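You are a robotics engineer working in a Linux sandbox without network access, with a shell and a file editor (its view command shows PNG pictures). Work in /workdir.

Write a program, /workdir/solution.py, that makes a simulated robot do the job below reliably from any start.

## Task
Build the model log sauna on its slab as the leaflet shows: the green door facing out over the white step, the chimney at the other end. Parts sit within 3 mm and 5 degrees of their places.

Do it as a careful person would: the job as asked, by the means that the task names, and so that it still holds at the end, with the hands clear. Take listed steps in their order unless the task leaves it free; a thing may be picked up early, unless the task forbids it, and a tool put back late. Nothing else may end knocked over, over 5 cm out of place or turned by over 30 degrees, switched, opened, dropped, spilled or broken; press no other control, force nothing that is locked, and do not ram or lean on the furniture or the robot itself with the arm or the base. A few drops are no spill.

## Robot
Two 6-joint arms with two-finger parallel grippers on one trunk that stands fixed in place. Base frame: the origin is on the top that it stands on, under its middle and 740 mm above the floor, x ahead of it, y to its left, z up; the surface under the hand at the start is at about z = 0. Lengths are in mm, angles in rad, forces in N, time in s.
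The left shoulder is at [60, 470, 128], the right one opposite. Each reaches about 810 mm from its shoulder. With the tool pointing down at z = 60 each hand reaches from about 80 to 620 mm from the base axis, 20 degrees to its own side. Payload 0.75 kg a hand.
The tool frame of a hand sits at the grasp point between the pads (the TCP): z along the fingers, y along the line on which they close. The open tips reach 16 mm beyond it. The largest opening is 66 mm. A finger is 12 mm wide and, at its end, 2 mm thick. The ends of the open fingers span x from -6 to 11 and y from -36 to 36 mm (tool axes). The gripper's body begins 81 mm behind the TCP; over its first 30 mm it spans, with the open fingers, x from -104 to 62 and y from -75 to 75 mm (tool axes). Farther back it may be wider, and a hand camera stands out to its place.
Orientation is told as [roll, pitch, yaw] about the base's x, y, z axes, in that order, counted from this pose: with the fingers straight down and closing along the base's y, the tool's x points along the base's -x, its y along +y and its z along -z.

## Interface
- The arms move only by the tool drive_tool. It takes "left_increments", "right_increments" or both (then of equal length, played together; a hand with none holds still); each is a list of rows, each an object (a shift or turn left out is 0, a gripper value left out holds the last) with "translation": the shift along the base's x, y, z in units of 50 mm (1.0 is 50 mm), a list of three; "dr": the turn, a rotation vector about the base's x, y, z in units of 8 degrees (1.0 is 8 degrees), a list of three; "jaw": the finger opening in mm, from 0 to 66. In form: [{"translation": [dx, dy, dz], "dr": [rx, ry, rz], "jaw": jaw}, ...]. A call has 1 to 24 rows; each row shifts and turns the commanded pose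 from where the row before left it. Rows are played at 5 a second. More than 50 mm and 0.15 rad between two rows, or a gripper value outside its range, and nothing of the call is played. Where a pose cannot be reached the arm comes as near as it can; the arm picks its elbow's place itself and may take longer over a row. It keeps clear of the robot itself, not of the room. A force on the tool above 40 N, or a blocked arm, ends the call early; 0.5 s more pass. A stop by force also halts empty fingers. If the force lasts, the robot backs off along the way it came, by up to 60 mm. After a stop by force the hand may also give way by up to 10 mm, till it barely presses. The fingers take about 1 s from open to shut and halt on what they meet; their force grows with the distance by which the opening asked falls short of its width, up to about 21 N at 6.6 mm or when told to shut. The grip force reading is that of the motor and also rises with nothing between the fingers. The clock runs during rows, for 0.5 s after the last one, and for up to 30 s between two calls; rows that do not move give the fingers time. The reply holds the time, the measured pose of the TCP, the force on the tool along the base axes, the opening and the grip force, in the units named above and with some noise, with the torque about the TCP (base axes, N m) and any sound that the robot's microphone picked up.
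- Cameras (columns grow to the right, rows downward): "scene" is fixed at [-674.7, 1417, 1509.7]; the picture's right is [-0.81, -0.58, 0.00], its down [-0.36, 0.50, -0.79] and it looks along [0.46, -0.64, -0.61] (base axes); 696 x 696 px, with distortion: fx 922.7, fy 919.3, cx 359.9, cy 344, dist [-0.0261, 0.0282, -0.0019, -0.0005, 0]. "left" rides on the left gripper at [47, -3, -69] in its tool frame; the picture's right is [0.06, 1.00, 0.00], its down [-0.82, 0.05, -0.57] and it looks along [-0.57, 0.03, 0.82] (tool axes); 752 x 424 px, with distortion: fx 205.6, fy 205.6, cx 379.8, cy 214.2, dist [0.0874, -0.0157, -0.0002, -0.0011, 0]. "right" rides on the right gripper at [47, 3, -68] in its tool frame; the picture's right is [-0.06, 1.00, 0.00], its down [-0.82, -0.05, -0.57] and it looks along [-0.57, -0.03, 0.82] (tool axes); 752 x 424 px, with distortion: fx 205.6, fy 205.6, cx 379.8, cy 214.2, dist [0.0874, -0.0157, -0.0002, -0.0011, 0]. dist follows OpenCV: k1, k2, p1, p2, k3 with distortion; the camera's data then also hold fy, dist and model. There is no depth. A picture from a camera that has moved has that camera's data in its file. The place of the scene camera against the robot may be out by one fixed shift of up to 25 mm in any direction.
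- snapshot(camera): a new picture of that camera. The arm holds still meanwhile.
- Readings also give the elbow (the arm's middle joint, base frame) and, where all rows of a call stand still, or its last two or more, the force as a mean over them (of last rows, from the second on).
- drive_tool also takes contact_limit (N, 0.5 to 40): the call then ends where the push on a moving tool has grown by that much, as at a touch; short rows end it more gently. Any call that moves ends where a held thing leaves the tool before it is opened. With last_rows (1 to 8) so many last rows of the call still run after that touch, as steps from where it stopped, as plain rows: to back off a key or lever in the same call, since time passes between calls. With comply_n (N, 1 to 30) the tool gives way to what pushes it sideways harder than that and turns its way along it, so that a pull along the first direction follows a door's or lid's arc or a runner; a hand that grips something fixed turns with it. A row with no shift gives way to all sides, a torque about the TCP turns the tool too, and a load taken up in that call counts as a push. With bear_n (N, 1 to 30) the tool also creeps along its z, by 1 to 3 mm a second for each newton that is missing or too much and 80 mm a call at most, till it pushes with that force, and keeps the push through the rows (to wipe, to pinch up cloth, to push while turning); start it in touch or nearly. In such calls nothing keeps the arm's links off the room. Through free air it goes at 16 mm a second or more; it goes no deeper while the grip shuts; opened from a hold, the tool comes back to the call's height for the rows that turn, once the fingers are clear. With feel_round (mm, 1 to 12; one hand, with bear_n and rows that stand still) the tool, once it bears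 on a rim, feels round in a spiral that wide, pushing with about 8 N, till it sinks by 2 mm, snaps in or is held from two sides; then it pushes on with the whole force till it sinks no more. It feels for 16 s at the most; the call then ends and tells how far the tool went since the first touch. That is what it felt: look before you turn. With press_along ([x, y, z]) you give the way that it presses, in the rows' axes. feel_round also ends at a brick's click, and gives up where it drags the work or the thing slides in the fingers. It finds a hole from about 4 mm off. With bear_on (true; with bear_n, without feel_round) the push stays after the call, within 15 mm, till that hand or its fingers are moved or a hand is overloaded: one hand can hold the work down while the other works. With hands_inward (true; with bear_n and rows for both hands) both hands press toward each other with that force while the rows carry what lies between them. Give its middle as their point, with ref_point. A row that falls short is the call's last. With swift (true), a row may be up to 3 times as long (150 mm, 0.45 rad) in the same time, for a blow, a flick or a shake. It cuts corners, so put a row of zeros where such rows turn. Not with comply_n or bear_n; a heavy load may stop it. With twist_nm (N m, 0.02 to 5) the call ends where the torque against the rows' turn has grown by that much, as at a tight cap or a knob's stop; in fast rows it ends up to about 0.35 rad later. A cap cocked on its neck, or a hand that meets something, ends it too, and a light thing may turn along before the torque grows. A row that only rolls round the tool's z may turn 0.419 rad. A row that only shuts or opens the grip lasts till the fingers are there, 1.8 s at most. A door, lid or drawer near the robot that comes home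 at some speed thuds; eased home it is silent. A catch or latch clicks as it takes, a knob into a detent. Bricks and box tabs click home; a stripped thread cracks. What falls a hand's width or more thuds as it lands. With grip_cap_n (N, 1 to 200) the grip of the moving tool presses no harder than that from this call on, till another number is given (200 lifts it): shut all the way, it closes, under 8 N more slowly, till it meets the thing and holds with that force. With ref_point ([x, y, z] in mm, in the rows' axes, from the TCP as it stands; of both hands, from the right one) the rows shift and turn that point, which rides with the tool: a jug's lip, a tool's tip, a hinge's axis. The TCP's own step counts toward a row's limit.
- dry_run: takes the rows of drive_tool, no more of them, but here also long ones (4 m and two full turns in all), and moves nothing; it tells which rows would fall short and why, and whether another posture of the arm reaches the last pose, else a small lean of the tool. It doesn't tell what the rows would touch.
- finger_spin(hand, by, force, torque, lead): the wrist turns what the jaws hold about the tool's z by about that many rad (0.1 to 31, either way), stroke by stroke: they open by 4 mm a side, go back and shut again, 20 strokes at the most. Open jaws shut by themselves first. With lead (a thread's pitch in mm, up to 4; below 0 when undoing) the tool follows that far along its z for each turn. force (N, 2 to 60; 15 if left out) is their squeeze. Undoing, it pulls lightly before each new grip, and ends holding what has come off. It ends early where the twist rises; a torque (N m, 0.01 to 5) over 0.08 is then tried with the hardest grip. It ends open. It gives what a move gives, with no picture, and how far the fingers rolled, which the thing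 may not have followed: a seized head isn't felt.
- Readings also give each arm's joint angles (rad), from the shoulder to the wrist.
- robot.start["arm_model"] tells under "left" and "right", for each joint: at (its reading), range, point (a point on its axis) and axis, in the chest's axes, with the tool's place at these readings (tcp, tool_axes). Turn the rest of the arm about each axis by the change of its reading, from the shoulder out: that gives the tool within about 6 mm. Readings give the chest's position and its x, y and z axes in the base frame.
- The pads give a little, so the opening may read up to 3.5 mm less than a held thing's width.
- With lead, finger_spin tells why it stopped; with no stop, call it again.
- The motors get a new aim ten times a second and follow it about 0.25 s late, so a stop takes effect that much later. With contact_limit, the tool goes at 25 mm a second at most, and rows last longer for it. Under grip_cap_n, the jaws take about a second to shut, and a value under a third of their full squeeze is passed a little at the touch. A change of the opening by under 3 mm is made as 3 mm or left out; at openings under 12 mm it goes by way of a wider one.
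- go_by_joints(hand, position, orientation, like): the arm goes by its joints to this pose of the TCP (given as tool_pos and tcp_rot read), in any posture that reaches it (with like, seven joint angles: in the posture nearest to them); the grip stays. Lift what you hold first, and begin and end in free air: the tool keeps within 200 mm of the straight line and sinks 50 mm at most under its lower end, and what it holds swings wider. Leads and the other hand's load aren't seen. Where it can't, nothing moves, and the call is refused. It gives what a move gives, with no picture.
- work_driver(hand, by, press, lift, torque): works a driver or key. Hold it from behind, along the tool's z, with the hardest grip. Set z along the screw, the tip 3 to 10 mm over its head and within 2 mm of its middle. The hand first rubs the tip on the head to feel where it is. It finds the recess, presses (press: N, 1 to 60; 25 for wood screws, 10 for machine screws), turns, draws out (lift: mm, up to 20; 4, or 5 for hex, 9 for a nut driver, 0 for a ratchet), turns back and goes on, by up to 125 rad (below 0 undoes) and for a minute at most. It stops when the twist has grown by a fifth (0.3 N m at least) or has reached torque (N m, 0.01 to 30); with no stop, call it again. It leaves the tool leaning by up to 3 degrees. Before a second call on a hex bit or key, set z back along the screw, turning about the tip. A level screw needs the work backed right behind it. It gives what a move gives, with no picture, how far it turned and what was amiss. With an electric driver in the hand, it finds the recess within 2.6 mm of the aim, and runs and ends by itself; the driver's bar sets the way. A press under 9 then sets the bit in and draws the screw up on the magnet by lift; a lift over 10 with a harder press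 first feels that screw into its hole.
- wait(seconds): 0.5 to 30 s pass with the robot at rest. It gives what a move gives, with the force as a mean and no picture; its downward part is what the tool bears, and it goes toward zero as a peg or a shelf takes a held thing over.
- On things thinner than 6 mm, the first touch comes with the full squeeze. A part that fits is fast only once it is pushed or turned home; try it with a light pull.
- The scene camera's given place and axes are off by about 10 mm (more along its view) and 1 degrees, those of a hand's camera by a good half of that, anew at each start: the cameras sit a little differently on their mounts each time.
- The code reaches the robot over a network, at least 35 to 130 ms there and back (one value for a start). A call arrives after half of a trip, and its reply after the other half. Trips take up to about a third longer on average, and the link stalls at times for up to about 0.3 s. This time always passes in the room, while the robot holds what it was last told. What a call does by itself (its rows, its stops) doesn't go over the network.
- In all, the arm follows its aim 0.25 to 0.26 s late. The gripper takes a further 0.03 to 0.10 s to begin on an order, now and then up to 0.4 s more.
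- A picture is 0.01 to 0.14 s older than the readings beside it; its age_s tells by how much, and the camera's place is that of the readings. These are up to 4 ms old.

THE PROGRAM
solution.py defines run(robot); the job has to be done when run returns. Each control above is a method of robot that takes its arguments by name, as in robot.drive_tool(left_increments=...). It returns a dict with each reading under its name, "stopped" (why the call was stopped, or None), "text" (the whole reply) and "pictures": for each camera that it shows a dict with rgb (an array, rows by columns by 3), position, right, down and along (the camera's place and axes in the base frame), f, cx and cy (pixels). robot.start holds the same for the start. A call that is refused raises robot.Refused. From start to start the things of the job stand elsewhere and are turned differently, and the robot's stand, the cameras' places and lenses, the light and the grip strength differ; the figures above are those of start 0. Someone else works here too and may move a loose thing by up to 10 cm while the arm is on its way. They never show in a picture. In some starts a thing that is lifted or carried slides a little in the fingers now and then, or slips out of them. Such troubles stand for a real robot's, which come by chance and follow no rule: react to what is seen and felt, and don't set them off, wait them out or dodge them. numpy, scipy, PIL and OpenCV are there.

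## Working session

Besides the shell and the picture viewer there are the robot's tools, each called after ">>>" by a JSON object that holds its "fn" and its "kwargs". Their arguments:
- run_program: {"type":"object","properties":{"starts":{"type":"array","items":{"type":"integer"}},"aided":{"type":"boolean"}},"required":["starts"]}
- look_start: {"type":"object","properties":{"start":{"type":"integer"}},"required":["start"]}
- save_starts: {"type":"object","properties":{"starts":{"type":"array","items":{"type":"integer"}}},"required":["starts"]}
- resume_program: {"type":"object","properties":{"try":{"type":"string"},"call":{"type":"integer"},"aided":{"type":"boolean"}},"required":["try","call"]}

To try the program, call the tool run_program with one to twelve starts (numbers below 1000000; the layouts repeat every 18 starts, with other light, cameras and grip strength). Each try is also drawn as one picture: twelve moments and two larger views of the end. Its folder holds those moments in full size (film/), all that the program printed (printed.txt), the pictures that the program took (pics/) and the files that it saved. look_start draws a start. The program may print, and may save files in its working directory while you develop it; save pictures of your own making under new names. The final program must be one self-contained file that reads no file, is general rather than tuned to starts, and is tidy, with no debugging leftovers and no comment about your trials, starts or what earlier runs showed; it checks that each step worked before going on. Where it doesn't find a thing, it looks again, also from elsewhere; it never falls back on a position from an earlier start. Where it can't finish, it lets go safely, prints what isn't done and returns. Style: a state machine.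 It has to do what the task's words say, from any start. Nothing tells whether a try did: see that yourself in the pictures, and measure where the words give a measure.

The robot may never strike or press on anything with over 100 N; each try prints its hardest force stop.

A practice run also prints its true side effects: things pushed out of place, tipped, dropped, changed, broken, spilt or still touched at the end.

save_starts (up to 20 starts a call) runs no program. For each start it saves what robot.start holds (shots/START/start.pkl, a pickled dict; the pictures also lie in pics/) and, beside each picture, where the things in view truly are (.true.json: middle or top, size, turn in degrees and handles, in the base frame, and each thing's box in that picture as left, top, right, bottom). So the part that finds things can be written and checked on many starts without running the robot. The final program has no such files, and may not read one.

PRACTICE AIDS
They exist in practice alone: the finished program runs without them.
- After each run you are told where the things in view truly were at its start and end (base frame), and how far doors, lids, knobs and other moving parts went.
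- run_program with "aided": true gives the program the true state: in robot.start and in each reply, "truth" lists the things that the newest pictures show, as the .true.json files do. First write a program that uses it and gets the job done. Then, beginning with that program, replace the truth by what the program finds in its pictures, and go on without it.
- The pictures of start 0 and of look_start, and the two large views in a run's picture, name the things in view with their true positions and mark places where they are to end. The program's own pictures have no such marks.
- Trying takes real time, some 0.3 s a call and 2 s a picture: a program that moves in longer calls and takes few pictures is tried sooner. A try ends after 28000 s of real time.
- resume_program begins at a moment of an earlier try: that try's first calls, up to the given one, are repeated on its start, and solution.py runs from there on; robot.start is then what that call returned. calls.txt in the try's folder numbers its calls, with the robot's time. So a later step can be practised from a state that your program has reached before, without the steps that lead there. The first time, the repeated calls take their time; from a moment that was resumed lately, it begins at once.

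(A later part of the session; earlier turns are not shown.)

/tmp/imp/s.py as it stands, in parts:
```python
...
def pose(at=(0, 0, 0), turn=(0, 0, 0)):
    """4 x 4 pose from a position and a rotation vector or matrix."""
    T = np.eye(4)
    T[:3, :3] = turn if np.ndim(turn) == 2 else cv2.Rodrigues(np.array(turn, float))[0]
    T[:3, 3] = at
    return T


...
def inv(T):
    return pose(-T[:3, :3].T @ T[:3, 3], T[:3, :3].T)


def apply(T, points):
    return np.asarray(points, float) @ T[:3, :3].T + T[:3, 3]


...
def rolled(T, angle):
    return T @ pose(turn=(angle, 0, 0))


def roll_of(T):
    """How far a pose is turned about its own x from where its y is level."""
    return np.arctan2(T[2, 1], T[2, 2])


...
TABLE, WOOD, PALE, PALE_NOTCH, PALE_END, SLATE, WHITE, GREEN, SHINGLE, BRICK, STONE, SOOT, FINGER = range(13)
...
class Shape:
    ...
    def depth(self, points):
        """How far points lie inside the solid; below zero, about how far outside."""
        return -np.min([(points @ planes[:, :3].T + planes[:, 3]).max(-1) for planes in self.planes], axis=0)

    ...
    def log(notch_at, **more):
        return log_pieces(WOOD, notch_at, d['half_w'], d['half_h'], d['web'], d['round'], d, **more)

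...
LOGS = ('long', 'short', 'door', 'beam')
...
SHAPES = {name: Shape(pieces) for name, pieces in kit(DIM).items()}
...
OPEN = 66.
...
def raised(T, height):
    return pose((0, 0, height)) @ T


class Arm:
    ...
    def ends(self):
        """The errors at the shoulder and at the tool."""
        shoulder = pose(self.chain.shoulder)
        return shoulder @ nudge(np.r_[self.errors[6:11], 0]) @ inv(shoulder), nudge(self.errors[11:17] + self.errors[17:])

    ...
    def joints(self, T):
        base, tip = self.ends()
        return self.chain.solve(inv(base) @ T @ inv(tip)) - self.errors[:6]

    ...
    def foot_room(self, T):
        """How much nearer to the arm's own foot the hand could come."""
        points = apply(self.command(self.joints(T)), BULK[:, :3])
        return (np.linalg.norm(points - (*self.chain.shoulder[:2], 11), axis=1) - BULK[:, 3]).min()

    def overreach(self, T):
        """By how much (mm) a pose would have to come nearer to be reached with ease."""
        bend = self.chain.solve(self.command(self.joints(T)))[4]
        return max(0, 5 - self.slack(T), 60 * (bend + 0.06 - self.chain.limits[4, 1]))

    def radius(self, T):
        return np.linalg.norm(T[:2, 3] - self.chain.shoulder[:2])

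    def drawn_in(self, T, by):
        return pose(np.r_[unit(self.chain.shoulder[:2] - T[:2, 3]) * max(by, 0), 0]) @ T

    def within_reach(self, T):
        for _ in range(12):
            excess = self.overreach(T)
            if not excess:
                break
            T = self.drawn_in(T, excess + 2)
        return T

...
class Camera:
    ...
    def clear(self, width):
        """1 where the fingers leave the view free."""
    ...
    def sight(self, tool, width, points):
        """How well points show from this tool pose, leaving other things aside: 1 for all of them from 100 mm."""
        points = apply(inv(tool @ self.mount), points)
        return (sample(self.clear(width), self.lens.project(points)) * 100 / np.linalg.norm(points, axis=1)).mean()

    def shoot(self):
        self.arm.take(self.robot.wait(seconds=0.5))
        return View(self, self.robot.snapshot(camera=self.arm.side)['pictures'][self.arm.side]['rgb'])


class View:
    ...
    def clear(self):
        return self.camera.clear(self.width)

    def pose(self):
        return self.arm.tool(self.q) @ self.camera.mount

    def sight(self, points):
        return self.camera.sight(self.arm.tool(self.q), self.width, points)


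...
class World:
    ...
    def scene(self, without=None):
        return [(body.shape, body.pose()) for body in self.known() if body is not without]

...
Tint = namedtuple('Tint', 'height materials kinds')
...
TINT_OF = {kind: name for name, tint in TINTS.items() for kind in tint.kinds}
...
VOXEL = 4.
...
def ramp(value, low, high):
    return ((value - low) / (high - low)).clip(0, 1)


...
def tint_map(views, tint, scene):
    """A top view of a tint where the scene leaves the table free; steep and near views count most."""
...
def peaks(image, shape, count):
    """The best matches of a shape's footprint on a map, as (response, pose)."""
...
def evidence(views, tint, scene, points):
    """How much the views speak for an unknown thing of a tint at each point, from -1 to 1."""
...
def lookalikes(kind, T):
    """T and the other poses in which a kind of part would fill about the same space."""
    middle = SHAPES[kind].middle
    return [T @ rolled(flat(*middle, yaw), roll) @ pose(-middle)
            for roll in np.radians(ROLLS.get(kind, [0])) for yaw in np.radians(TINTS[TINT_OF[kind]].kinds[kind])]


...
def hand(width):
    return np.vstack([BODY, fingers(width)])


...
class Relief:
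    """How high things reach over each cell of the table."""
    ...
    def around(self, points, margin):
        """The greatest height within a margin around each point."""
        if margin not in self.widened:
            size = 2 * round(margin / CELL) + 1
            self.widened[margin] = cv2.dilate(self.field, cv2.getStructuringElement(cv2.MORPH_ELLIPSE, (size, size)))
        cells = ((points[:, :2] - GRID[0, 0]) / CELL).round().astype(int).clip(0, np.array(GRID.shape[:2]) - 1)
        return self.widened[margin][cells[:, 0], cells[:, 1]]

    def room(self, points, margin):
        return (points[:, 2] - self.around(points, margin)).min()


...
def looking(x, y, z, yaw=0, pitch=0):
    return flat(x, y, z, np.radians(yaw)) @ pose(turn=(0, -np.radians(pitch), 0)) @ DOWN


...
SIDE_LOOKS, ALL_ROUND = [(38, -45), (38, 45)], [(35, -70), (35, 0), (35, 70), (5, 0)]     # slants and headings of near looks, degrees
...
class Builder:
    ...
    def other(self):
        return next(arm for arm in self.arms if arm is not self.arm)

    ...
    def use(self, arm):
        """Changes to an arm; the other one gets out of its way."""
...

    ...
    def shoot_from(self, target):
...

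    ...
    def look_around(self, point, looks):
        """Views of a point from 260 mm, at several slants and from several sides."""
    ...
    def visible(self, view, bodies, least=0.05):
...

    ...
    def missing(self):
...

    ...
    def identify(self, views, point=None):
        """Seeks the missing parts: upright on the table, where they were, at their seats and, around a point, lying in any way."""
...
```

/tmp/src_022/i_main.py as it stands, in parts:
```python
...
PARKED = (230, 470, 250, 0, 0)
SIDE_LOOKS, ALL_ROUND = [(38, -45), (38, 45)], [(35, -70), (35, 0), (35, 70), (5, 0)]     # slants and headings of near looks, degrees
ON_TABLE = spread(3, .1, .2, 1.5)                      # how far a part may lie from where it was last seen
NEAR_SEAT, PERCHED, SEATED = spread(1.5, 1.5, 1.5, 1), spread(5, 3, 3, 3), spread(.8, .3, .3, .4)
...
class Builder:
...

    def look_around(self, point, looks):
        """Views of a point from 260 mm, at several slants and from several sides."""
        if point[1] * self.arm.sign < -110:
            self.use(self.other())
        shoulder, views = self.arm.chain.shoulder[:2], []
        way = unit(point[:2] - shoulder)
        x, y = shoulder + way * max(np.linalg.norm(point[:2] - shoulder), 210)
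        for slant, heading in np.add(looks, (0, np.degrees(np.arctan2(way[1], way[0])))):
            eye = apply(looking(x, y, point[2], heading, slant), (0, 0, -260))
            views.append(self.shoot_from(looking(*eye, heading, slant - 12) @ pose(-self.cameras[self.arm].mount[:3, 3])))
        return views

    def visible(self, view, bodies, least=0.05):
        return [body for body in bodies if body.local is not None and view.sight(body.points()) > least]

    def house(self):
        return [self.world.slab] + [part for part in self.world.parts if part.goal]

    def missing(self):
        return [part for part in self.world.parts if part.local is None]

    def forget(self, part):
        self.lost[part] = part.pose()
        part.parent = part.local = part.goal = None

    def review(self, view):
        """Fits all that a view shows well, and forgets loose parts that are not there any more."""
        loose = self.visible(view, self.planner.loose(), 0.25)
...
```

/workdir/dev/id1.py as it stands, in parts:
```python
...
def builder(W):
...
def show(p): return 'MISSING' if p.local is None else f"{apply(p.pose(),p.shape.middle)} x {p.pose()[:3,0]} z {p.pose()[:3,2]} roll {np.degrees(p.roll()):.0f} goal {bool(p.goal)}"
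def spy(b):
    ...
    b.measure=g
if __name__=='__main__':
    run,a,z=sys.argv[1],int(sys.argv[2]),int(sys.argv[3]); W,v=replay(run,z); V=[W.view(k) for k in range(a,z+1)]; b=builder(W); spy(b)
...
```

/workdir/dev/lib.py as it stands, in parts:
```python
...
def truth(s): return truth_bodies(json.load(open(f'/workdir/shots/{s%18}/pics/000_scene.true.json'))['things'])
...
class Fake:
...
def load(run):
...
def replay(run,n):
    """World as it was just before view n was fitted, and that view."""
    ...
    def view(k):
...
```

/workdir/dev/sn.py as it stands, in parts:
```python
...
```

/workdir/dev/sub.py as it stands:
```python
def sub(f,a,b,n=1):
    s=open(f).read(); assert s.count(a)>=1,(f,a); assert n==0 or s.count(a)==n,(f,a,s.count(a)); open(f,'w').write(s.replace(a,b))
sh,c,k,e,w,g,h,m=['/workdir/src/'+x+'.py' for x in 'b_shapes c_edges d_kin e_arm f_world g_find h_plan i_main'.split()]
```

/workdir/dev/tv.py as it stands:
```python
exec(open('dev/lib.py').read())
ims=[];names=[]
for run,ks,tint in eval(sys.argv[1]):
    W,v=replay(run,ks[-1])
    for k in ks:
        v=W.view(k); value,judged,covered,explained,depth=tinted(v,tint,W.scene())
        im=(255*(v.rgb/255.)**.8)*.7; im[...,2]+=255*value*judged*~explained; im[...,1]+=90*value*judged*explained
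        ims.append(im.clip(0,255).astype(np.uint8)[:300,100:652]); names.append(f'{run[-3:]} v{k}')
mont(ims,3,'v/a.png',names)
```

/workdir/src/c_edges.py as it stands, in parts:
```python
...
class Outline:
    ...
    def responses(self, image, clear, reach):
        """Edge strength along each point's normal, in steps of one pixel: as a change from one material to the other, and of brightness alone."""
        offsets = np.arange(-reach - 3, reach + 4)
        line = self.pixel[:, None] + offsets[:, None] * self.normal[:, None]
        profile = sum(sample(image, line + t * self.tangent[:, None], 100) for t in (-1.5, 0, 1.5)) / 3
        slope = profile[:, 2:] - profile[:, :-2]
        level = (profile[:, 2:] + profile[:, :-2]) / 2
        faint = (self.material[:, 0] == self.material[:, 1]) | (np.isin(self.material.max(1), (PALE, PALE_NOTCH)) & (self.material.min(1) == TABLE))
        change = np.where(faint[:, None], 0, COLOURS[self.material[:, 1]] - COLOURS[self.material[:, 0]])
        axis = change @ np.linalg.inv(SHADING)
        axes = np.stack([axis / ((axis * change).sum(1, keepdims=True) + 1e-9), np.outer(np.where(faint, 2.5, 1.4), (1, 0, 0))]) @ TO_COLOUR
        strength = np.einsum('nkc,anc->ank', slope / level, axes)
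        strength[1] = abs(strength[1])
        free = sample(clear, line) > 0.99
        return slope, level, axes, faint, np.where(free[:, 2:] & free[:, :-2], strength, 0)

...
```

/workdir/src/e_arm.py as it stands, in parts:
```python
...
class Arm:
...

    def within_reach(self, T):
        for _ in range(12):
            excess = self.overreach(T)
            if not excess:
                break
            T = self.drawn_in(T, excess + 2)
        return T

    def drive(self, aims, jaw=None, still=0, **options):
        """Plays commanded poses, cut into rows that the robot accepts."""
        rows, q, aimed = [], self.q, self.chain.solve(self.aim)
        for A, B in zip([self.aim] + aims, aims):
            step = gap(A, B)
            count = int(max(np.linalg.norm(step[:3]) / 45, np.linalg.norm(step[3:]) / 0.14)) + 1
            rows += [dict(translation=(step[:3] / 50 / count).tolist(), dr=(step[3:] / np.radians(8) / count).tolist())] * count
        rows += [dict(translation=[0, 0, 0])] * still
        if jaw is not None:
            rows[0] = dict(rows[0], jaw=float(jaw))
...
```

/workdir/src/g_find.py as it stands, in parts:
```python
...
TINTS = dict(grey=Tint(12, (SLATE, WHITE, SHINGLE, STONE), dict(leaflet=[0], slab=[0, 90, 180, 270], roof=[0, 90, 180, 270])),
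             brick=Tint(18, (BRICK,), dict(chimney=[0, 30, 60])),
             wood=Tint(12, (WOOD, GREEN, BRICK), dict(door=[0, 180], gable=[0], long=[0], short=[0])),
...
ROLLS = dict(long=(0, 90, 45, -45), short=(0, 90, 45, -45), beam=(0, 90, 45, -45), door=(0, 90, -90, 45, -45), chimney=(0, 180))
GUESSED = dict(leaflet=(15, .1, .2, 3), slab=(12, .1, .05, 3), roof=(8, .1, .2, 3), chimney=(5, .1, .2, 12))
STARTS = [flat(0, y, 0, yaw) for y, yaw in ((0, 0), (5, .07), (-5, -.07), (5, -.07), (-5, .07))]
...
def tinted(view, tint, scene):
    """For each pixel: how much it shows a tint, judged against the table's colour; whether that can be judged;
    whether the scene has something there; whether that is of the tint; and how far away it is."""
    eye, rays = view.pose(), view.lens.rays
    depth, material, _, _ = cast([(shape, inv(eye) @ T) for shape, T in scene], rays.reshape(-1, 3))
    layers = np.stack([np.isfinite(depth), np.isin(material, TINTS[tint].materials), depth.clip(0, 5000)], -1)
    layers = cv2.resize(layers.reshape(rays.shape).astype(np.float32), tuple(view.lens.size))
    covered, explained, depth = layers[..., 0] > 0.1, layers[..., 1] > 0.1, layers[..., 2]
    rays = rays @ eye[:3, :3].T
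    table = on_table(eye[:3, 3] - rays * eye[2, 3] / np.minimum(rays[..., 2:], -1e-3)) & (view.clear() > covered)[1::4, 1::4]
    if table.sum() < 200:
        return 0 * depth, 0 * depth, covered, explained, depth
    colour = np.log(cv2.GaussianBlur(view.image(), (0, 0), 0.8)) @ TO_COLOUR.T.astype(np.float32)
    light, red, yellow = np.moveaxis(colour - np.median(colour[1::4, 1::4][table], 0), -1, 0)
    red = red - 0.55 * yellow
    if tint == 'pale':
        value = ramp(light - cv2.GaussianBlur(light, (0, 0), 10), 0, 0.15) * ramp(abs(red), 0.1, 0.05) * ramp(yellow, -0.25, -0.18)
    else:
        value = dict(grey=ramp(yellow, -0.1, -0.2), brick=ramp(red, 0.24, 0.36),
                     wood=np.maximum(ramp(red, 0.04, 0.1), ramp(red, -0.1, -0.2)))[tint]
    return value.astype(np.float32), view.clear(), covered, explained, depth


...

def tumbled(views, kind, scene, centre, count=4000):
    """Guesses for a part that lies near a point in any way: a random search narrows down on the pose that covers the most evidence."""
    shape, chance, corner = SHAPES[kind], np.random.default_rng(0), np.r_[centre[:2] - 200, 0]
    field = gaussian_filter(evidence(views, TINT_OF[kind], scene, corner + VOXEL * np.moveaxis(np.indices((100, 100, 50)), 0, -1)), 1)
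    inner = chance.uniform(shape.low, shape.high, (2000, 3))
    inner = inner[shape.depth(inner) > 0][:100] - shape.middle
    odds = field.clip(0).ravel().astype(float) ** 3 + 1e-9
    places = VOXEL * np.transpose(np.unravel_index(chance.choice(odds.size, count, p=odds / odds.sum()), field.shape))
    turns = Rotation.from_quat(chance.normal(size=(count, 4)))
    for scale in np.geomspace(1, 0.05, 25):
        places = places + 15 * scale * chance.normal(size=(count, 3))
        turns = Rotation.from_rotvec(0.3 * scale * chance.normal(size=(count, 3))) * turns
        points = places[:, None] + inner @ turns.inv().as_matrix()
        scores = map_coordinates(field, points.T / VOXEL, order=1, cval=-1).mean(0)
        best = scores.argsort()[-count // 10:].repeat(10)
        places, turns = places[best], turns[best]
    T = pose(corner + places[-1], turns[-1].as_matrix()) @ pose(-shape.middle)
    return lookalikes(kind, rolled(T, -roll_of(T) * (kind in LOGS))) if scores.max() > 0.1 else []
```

View /workdir/v/a.png

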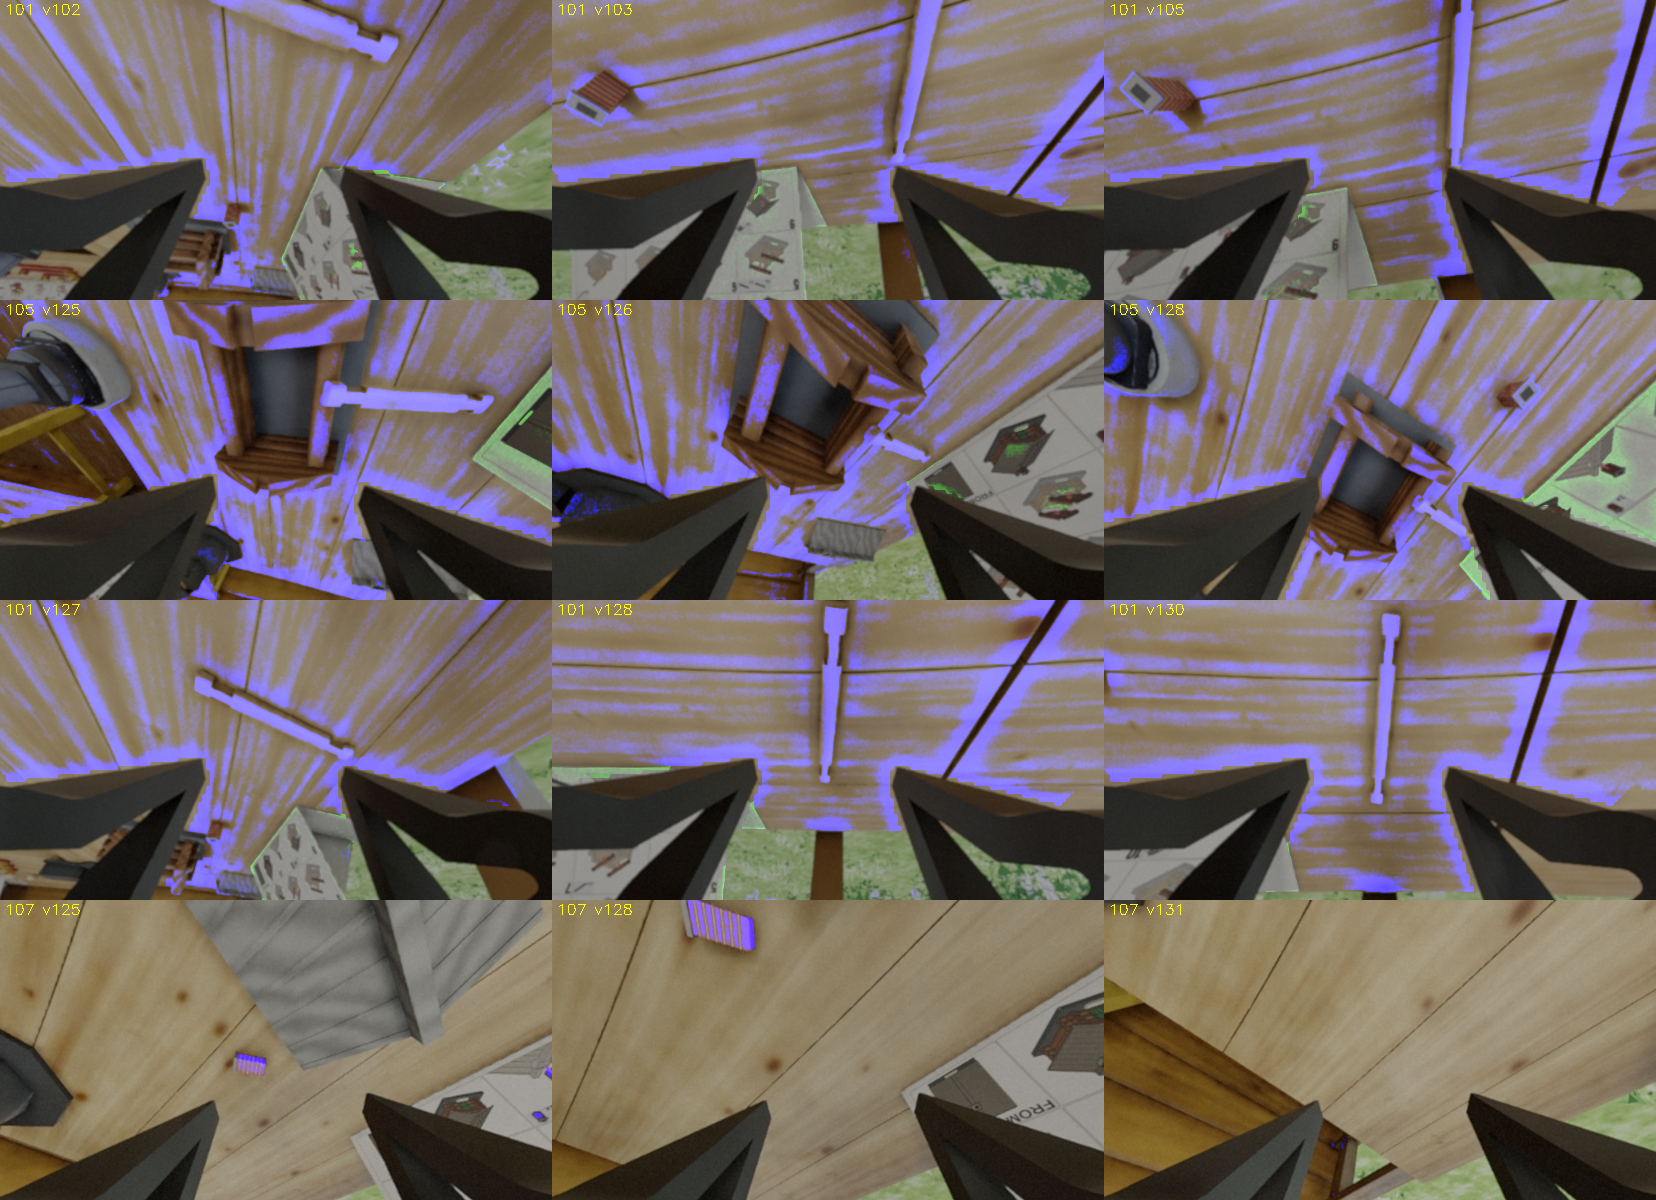

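```bash
cd /workdir && export OMP_NUM_THREADS=1 OPENBLAS_NUM_THREADS=1 && cat > dev/pk.py <<'E'
"""rank and margin of the true beam / chimney in the survey's tint maps"""
exec(open('dev/lib.py').read())
kind=sys.argv[1]; out=[]
for d in sorted(glob.glob('runs/0[12][0-9]_*/rec.pkl')):
    run=d.split('/')[1]
    if int(run[:3]) not in (17,18,19,22): continue
    try: W,v=replay(run,20)
    except Exception as x: continue
    V=[W.view(k) for k in range(20)]; p=next(p for p in W.parts if p.kind==kind); T=next(X for k,X in truth(int(run.split('start')[1])) if k==kind); p.local=None
    P=peaks(tint_map(V,TINT_OF[kind],W.scene()),SHAPES[kind],4); good=[r for r,X in P if np.linalg.norm(X[:2,3]-T[:2,3])<25]; bad=[r for r,X in P if np.linalg.norm(X[:2,3]-T[:2,3])>=25]
    out.append(f"{run[9:]}:{max(good,default=0):.2f}/{max(bad,default=0):.2f}")
print(kind,*out)
E
python dev/pk.py beam > /tmp/o1.txt 2>&1 & python dev/pk.py chimney > /tmp/o2.txt 2>&1; wait; cat /tmp/o1.txt /tmp/o2.txt
python - <<'E'
exec(open('dev/sub.py').read())
sub(g,"""        value = ramp(light - cv2.GaussianBlur(light, (0, 0), 10), 0, 0.15) * ramp(abs(red), 0.1, 0.05) * ramp(yellow, -0.25, -0.18)
    else:
        value = dict(grey=ramp(yellow, -0.1, -0.2), brick=ramp(red, 0.24, 0.36),
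""","""        lit = ramp(light, -0.5, -0.25) * view.clear() * ~covered + 1e-4
        ground = cv2.GaussianBlur(light * lit, (0, 0), 12) / cv2.GaussianBlur(lit, (0, 0), 12)
        value = ramp(light - ground, 0, 0.15) * ramp(abs(red), 0.1, 0.05) * ramp(yellow, -0.25, -0.18)
    else:
        value = dict(grey=ramp(yellow, -0.1, -0.2), brick=ramp(cv2.morphologyEx(red, cv2.MORPH_CLOSE, np.ones((4, 4))), 0.24, 0.36),
""")
E
python dev/pk.py beam > /tmp/o1.txt 2>&1 & python dev/pk.py chimney > /tmp/o2.txt 2>&1; wait; cat /tmp/o1.txt /tmp/o2.txt; python dev/tv.py "[('022_start101',(102,103,105),'pale'),('022_start105',(125,126,128),'pale'),('022_start101',(127,128,130),'pale')]"
```

```text
beam 198:0.74/0.66 199:0.76/0.58 200:0.91/0.53 201:0.79/0.64 202:0.90/0.63 204:0.73/0.56 206:0.86/0.55 210:0.75/0.52 211:0.80/0.56 214:0.79/0.56 100:0.74/0.69 101:0.83/0.61 102:0.82/0.55 103:0.72/0.59 104:0.75/0.58 105:0.75/0.55 106:0.85/0.53 107:0.84/0.62 108:0.76/0.59 109:0.77/0.60 110:0.86/0.66 111:0.79/0.57
chimney 198:0.60/0.33 199:0.51/0.32 200:0.64/0.33 201:0.67/0.31 202:0.51/0.32 204:0.38/0.32 206:0.51/0.32 210:0.61/0.32 211:0.52/0.33 214:0.39/0.33 100:0.65/0.32 101:0.37/0.32 102:0.63/0.32 103:0.53/0.32 104:0.40/0.32 105:0.45/0.33 106:0.41/0.32 107:0.45/0.32 108:0.61/0.32 109:0.47/0.32 110:0.60/0.32 111:0.64/0.32
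beam 198:0.73/0.44 199:0.76/0.43 200:0.80/0.41 201:0.77/0.39 202:0.90/0.38 204:0.69/0.41 206:0.70/0.46 210:0.75/0.55 211:0.78/0.44 214:0.75/0.34 100:0.74/0.49 101:0.78/0.39 102:0.81/0.64 103:0.75/0.35 104:0.59/0.35 105:0.73/0.37 106:0.81/0.35 107:0.84/0.40 108:0.78/0.43 109:0.76/0.40 110:0.80/0.39 111:0.72/0.41
chimney 198:0.60/0.33 199:0.52/0.32 200:0.67/0.33 201:0.68/0.31 202:0.53/0.32 204:0.40/0.32 206:0.52/0.32 210:0.62/0.32 211:0.54/0.33 214:0.41/0.33 100:0.65/0.32 101:0.36/0.32 102:0.64/0.32 103:0.56/0.32 104:0.40/0.32 105:0.45/0.33 106:0.42/0.32 107:0.48/0.32 108:0.62/0.32 109:0.47/0.32 110:0.63/0.32 111:0.65/0.32
```

View /workdir/v/a.png

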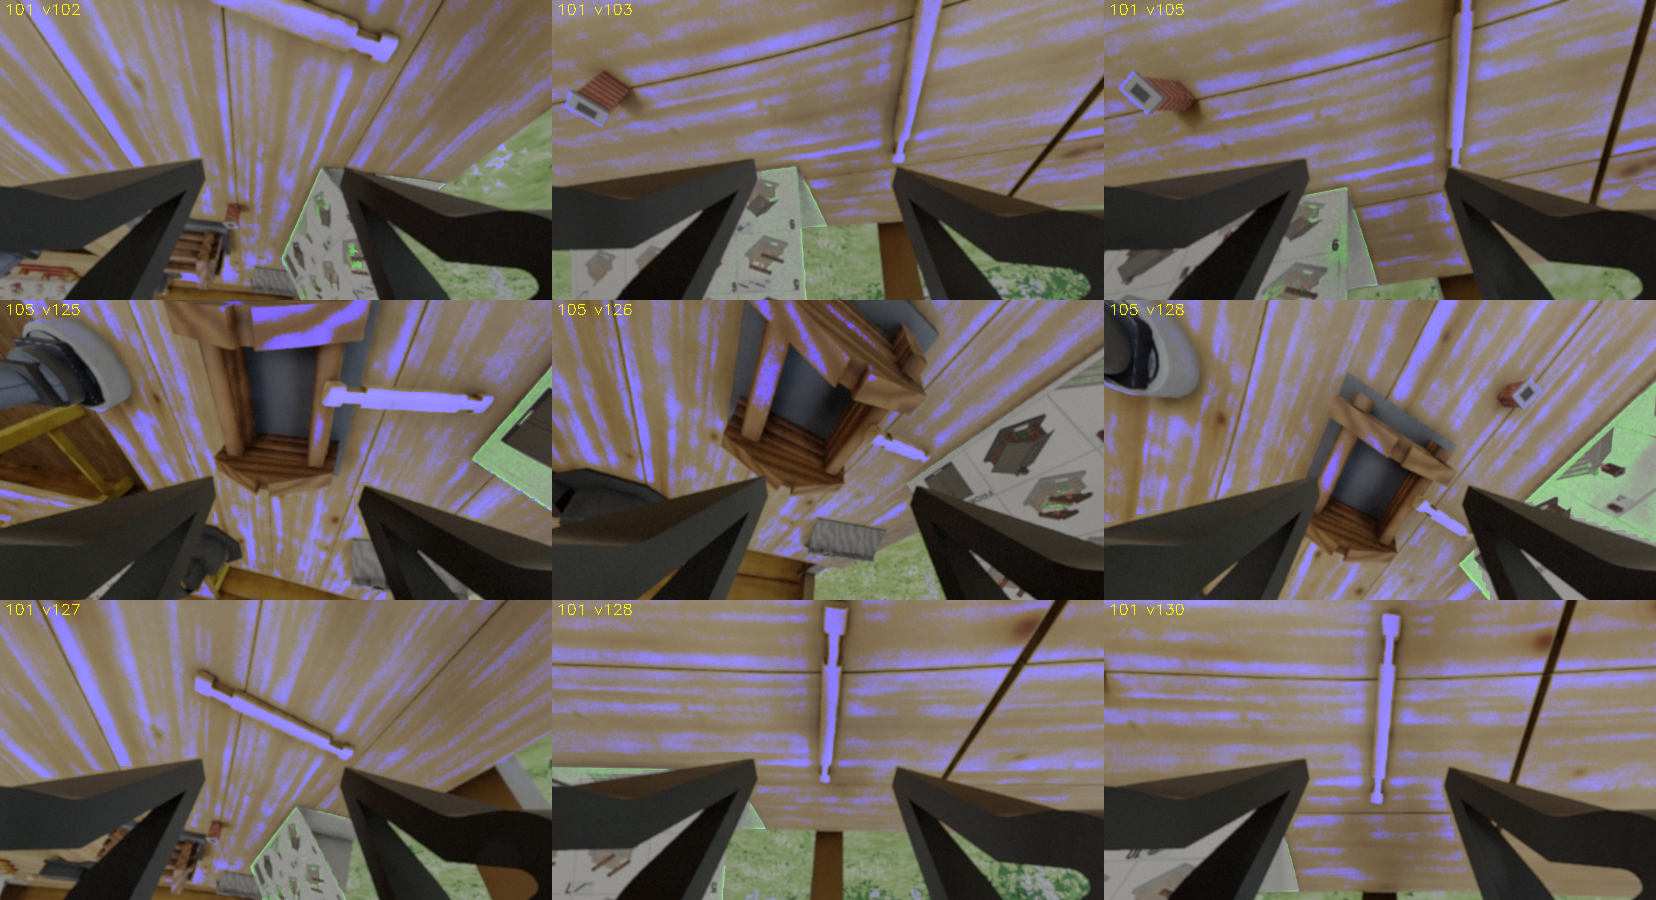

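```bash
cd /workdir && export OMP_NUM_THREADS=1 OPENBLAS_NUM_THREADS=1 && python - <<'E'
exec(open('dev/sub.py').read())
sub(g,"""        value = dict(grey=ramp(yellow, -0.1, -0.2), brick=ramp(cv2.morphologyEx(red, cv2.MORPH_CLOSE, np.ones((4, 4))), 0.24, 0.36),
""","""        grey, brick = ramp(yellow, -0.1, -0.2), ramp(cv2.morphologyEx(red, cv2.MORPH_CLOSE, np.ones((4, 4))), 0.24, 0.36)
        value = dict(grey=grey, brick=np.maximum(brick, 0.6 * grey),
""")
sub(g,"brick=Tint(18, (BRICK,), ","brick=Tint(18, (BRICK, SLATE, WHITE, SHINGLE, STONE), ")
E
python dev/pk.py chimney
```

```text
chimney 198:0.61/0.41 199:0.60/0.45 200:0.63/0.40 201:0.65/0.51 202:0.58/0.43 204:0.58/0.46 206:0.59/0.48 210:0.62/0.40 211:0.61/0.43 214:0.56/0.41 100:0.62/0.39 101:0.51/0.40 102:0.65/0.51 103:0.62/0.39 104:0.56/0.43 105:0.60/0.42 106:0.56/0.42 107:0.56/0.43 108:0.61/0.39 109:0.58/0.44 110:0.60/0.35 111:0.63/0.49
```

```bash
cd /workdir && export OMP_NUM_THREADS=1 OPENBLAS_NUM_THREADS=1 && python - <<'E'
exec(open('dev/sub.py').read())
# green edges by colour only
sub(c,"        strength[1] = abs(strength[1])\n","        strength[1] = abs(strength[1]) * (self.material != GREEN).all(1, keepdims=True)\n")
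sub(sh,"b_h=8.5","b_h=8.7")
# reach
sub(e,"""    def within_reach(self, T):
        for _ in range(12):
            excess = self.overreach(T)
            if not excess:
                break
            T = self.drawn_in(T, excess + 2)
        return T
""","""    def within_reach(self, T):
        \"\"\"The pose drawn in toward the shoulder as far as need be; where that does not help, the wrist is eased.\"\"\"
        for _ in range(16):
            excess, spare = self.overreach(T), self.radius(T) - 280
            if not excess:
                break
            if spare > 1:
                T = self.drawn_in(T, min(excess + 2, spare))
            else:
                T = pose(T[:3, 3], self.tool(self.joints(T) - 0.05 * np.eye(6)[4])[:3, :3])
        return T

    def at_ease(self, T):
        \"\"\"Whether a pose is clear of the arm's own foot and of the joints' ends.\"\"\"
        q = self.joints(T)
        return not self.overreach(T) and self.foot_room(T) > 10 and (abs(q - self.chain.limits.mean(1)) < np.ptp(self.chain.limits, axis=1) / 2 - 0.15).all()
""")
old=open(m).read(); a=old.index("    def look_around("); b=old.index("    def visible(")
sub(m,old[a:b],'''    def look_around(self, point, looks):
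        """Views of a point from as near to the given slants and headings as the hand gets with ease and with the point in sight."""
        if point[1] * self.arm.sign < -110:
            self.use(self.other())
        arm, relief, views = self.arm, self.planner.relief(), []
        ahead = np.degrees(np.arctan2(*(point - arm.chain.shoulder)[1::-1]))

        def eye(slant, heading, far=260):
            return apply(looking(*point, ahead + heading, slant), (0, 0, -far))

        def tool(slant, heading, far):
            return looking(*eye(slant, heading, far), ahead + heading, slant - 12) @ pose(-self.cameras[arm].mount[:3, 3])

        def usable(stand):
            in_sight = relief.room(np.linspace(point, eye(*stand), 30)[4:], 0) > -10
            return in_sight and relief.room(apply(tool(*stand), hand(OPEN)), 15) > 25 and arm.radius(tool(*stand)) > 150 and arm.at_ease(tool(*stand))

        stands = list(STANDS)
        for slant, heading in looks:
            stands.sort(key=lambda stand: np.linalg.norm(eye(*stand) - eye(slant, heading)) + 0.3 * abs(stand[1] - heading))
            stand = next(filter(usable, stands), None)
            if stand:
                views.append(self.shoot_from(tool(*stand)))
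                stands = [other for other in stands if np.linalg.norm(eye(*other) - eye(*stand)) > 70]
        return views or [self.cameras[arm].shoot()]

''')
sub(m,"""SIDE_LOOKS, ALL_ROUND = [(38, -45), (38, 45)], [(35, -70), (35, 0), (35, 70), (5, 0)]     # slants and headings of near looks, degrees
""","""SIDE_LOOKS, ALL_ROUND = [(35, -45), (35, 45)], [(35, -75), (35, 0), (35, 75), (5, 0)]     # slants and headings of near looks, degrees
STANDS = list(itertools.product(range(-25, 66, 15), range(-120, 121, 15), (220, 260, 320, 400)))     # slants, headings and distances to choose from
""")
# tumbled
old=open(g).read(); a=old.index("def tumbled(")
sub(g,old[a:],'''def settled(shape, field, corner, relief, roll, chance, count=3000):
    """A random search that narrows down on the pose which rests on the relief and covers the most evidence: level at a roll, or else at any tilt."""
    inner = chance.uniform(shape.low, shape.high, (2000, 3))
    inner = inner[shape.depth(inner) > 0][:80] - shape.middle
    odds = field.clip(0).max(2).ravel().astype(float) ** 3 + 1e-9
    places = corner[:2] + VOXEL * np.transpose(np.unravel_index(chance.choice(odds.size, count, p=odds / odds.sum()), field.shape[:2]))
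    free = np.array([roll is None, roll is None, 1])
    turns = Rotation.from_rotvec(chance.normal(size=(count, 3)) * 2 * free) * Rotation.from_rotvec((roll or 0, 0, 0))
    sides = np.array([(np.cos(a), np.sin(a), 0) for a in np.arange(6) * np.pi / 3])
    for scale in np.geomspace(1, 0.05, 22):
        places = places + 15 * scale * chance.normal(size=(count, 2))
        turns = Rotation.from_rotvec(0.3 * scale * chance.normal(size=(count, 3)) * free) * turns
        arms = inner @ turns.inv().as_matrix()
        points = arms + np.c_[places, np.zeros(count)][:, None]
        clear = points[..., 2] - relief.around(points.reshape(-1, 3), 0).reshape(count, -1)
        points[..., 2] -= clear.min(1, keepdims=True) - 1
        wobble = np.where(arms @ sides.T > 0, clear[..., None], np.inf).min(1).max(1) - clear.min(1)
        scores = map_coordinates(field, (points - corner).T / VOXEL, order=1, cval=-1).mean(0) - wobble.clip(4, 30) / 100
        best = scores.argsort()[-count // 10:].repeat(10)
        places, turns = places[best], turns[best]
    T = pose((*places[-1], 0), turns[-1].as_matrix()) @ pose(-shape.middle)
    return scores.max(), raised(T, -relief.room(apply(T, shape.wires), 0))


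def tumbled(views, kind, scene, centre):
    """Guesses for a part that has fallen near a point: lying on each of its faces, or leaning on something."""
    shape, chance, corner, found = SHAPES[kind], np.random.default_rng(0), np.r_[centre[:2] - 200, 0], []
    field = gaussian_filter(evidence(views, TINT_OF[kind], scene, corner + VOXEL * np.moveaxis(np.indices((100, 100, 50)), 0, -1)), 1)
    relief = Relief(scene)
    for roll in FACES.get(kind, [0]) + [None] * 3:
        score, T = settled(shape, field, corner, relief, roll, chance)
        if score > 0 and all(KDTree(apply(other, shape.wires)).query(apply(T, shape.wires))[0].mean() > 5.5 for other in found):
            found.append(T)
    return [guess for T in found for guess in lookalikes(kind, rolled(T, -roll_of(T) * (kind in LOGS)))]
''')
sub(g,"GUESSED = dict(","FACES = dict(gable=[0, np.pi / 2], chimney=[0, np.pi / 2])\nGUESSED = dict(")
E
cat > dev/id2.py <<'E'
exec(open('dev/id1.py').read().split("if __name__")[0])
CASES=[('022_start100',None,'ga',(444,402,12),483,495,(412,403,10)),('022_start101',None,'be',(498,352,12),481,494,(478,444,7)),('022_start101',None,'be',(480,443,12),564,575,(478,444,7)),
('022_start102',None,'ch',(395,152,12),546,559,(387,137,11)),('022_start103',None,'ga',(432,-81,100),531,544,(480,-35,21)),('022_start105',None,'be',(316,2,130),593,606,(441,17,52)),
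('022_start107',None,'ch',(312,-164,12),606,617,(312,-164,11)),('022_start109',None,'ga',(286,50,90),365,378,(347,89,77)),('022_start104',None,'lo',(340,-55,30),115,128,(341,-78,33)),('022_start110',None,'lo',(329,-63,30),109,121,(329,-66,36)),
('022_start105',None,'lo',(320,-258,12),449,462,(320,-208,10)),('022_start103',None,'do',None,257,271,None),('022_start111',None,'sh',None,133,146,None),('022_start108',None,'do',None,265,278,None),('022_start102',None,'sh',None,157,170,None),('022_start107',None,'lo',None,296,309,None),('022_start101',None,'lo',None,215,228,None)]
import re
for i in eval(sys.argv[1]):
    run,_,kind,pt,a,z,true=CASES[i]; R=pickle.load(open(f'runs/{run}/rec.pkl','rb')); ks=[k for k,x in enumerate(R) if a<x['call']<=z and x['state'] in('search','inspect')][-4:]
    L=open(f'runs/{run}/log.txt').read().split('\n'); call=lambda l:int(l[1:5]) if l[:1]=='[' else -1
    if pt is None:
        pt=[float(x) for x in re.findall(r'-?[\d.]+',[l for l in L if 'FORGET' in l and call(l)<=a][-1].split('[')[-1])]; true=[l[22:] for l in L if 'LOCATE' in l and call(l)>=a][0]
    W,v=replay(run,ks[-1]); V=[W.view(k) for k in ks]; b=builder(W)
    if len(sys.argv)>2: spy(b)
    miss=b.missing(); t=time.time(); b.identify(V,np.array(pt,float))
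    print(i,run,ks,round(time.time()-t),'s',*[p.kind+' '+show(p) for p in miss],'TRUE',true,flush=True)
E
python dev/id2.py "range(0,17,2)" > /tmp/o1.txt 2>&1 & python dev/id2.py "range(1,17,2)" > /tmp/o2.txt 2>&1; wait; cat /tmp/o1.txt /tmp/o2.txt
```

```text
0 022_start100 [104, 105, 106, 107] 32 s gable [414.31 401.09   9.49] x [ 0.02 -1.    0.  ] z [-1.   -0.02 -0.02] roll 0 goal False TRUE (412, 403, 10)
2 022_start101 [127, 128, 129, 130] 25 s beam [479.83 440.13   7.21] x [-0.99  0.11 -0.01] z [0.11 0.99 0.02] roll 89 goal False TRUE (478, 444, 7)
4 022_start103 [108, 109, 110, 111] 48 s gable [483.63 -34.5   32.17] x [-0.23  0.97  0.06] z [-0.6  -0.19  0.78] roll 0 goal False TRUE (480, -35, 21)
6 022_start107 [135, 136, 137, 138] 34 s chimney MISSING TRUE (312, -164, 11)
8 022_start104 [29, 30, 31, 32] 29 s long [340.96 -78.07  33.07] x [-0.94 -0.34 -0.05] z [ 0.2  -0.63  0.75] roll -41 goal False TRUE (341, -78, 33)
10 022_start105 [96, 97, 98, 99] 28 s long [ 319.9  -208.6    10.03] x [ 1.   -0.09  0.  ] z [-0.09 -1.    0.01] roll 90 goal False TRUE (320, -208, 10)
12 022_start111 [32, 33, 34, 35] 24 s short [ 270.45 -528.39   10.12] x [-0.58 -0.82  0.  ] z [-0.82  0.58 -0.01] roll 91 goal False TRUE  sh8 7 True (array([ 270.1, -527.6,   11.7]), 'z axis', array([-0., -0., 10.]))
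14 022_start102 [38, 39, 40, 41] 35 s short [428.65 -56.55  31.52] x [ 0.42 -0.87 -0.25] z [-0.27 -0.38  0.88] roll 24 goal False TRUE  sh8 7 True (array([428.2, -56.8,  31. ]), 'z axis', array([-2.3, -3.6,  9. ]))
16 022_start101 [48, 49, 50, 51] 37 s long [ 282.66 -133.78   12.89] x [ 1.   -0.03  0.  ] z [-0.02 -0.44  0.9 ] roll 26 goal False TRUE  lo0 9 True (array([ 282.8, -134.6,   11.7]), 'z axis', array([-0., -0., 10.]))
1 022_start101 [102, 103, 104, 105] 22 s beam MISSING TRUE (478, 444, 7)
3 022_start102 [121, 122, 123, 124] 74 s chimney [380.24 164.36  10.11] x [-0.71 -0.7  -0.01] z [-0.7   0.71  0.02] roll 0 goal False TRUE (387, 137, 11)
5 022_start105 [125, 126, 127, 128] 45 s beam [435.07  19.02  59.49] x [ 0.86 -0.17 -0.49] z [-0.16 -0.99  0.05] roll 87 goal False TRUE (441, 17, 52)
7 022_start109 [80, 81, 82, 83] 47 s gable [338.18  84.66  80.7 ] x [-0.25 -0.57  0.78] z [0.26 0.74 0.62] roll 0 goal False TRUE (347, 89, 77)
9 022_start110 [28, 29, 30, 31] 26 s long [329.3  -66.75  36.83] x [ 0.99  0.13 -0.  ] z [ 0.11 -0.79  0.6 ] roll 53 goal False TRUE (329, -66, 36)
11 022_start103 [57, 58, 59, 60] 38 s door [202.13 324.29  10.86] x [-0.18  0.98  0.  ] z [0.98 0.18 0.02] roll 89 goal False TRUE  do6 13 True (array([202.2, 324.3,  12. ]), 'z axis', array([9.8, 1.8, 0.2]))
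13 022_start108 [59, 60, 61, 62] 80 s door [332.52 118.42  47.08] x [-0.02 -0.89  0.45] z [-0.01  0.45  0.89] roll 1 goal False TRUE  do7 12 True (array([333.9, 117.9,  46.9]), 'z axis', array([-0. ,  4.5,  8.9]))
15 022_start107 [67, 68, 69, 70] 43 s long [244.72  58.71  83.4 ] x [-1.   -0.01  0.01] z [0.01 0.01 1.  ] roll 1 goal False TRUE  lo3 8 True (array([244.6,  58.4,  82.9]), 'z axis', array([ 0.1,  0.2, 10. ]))
```

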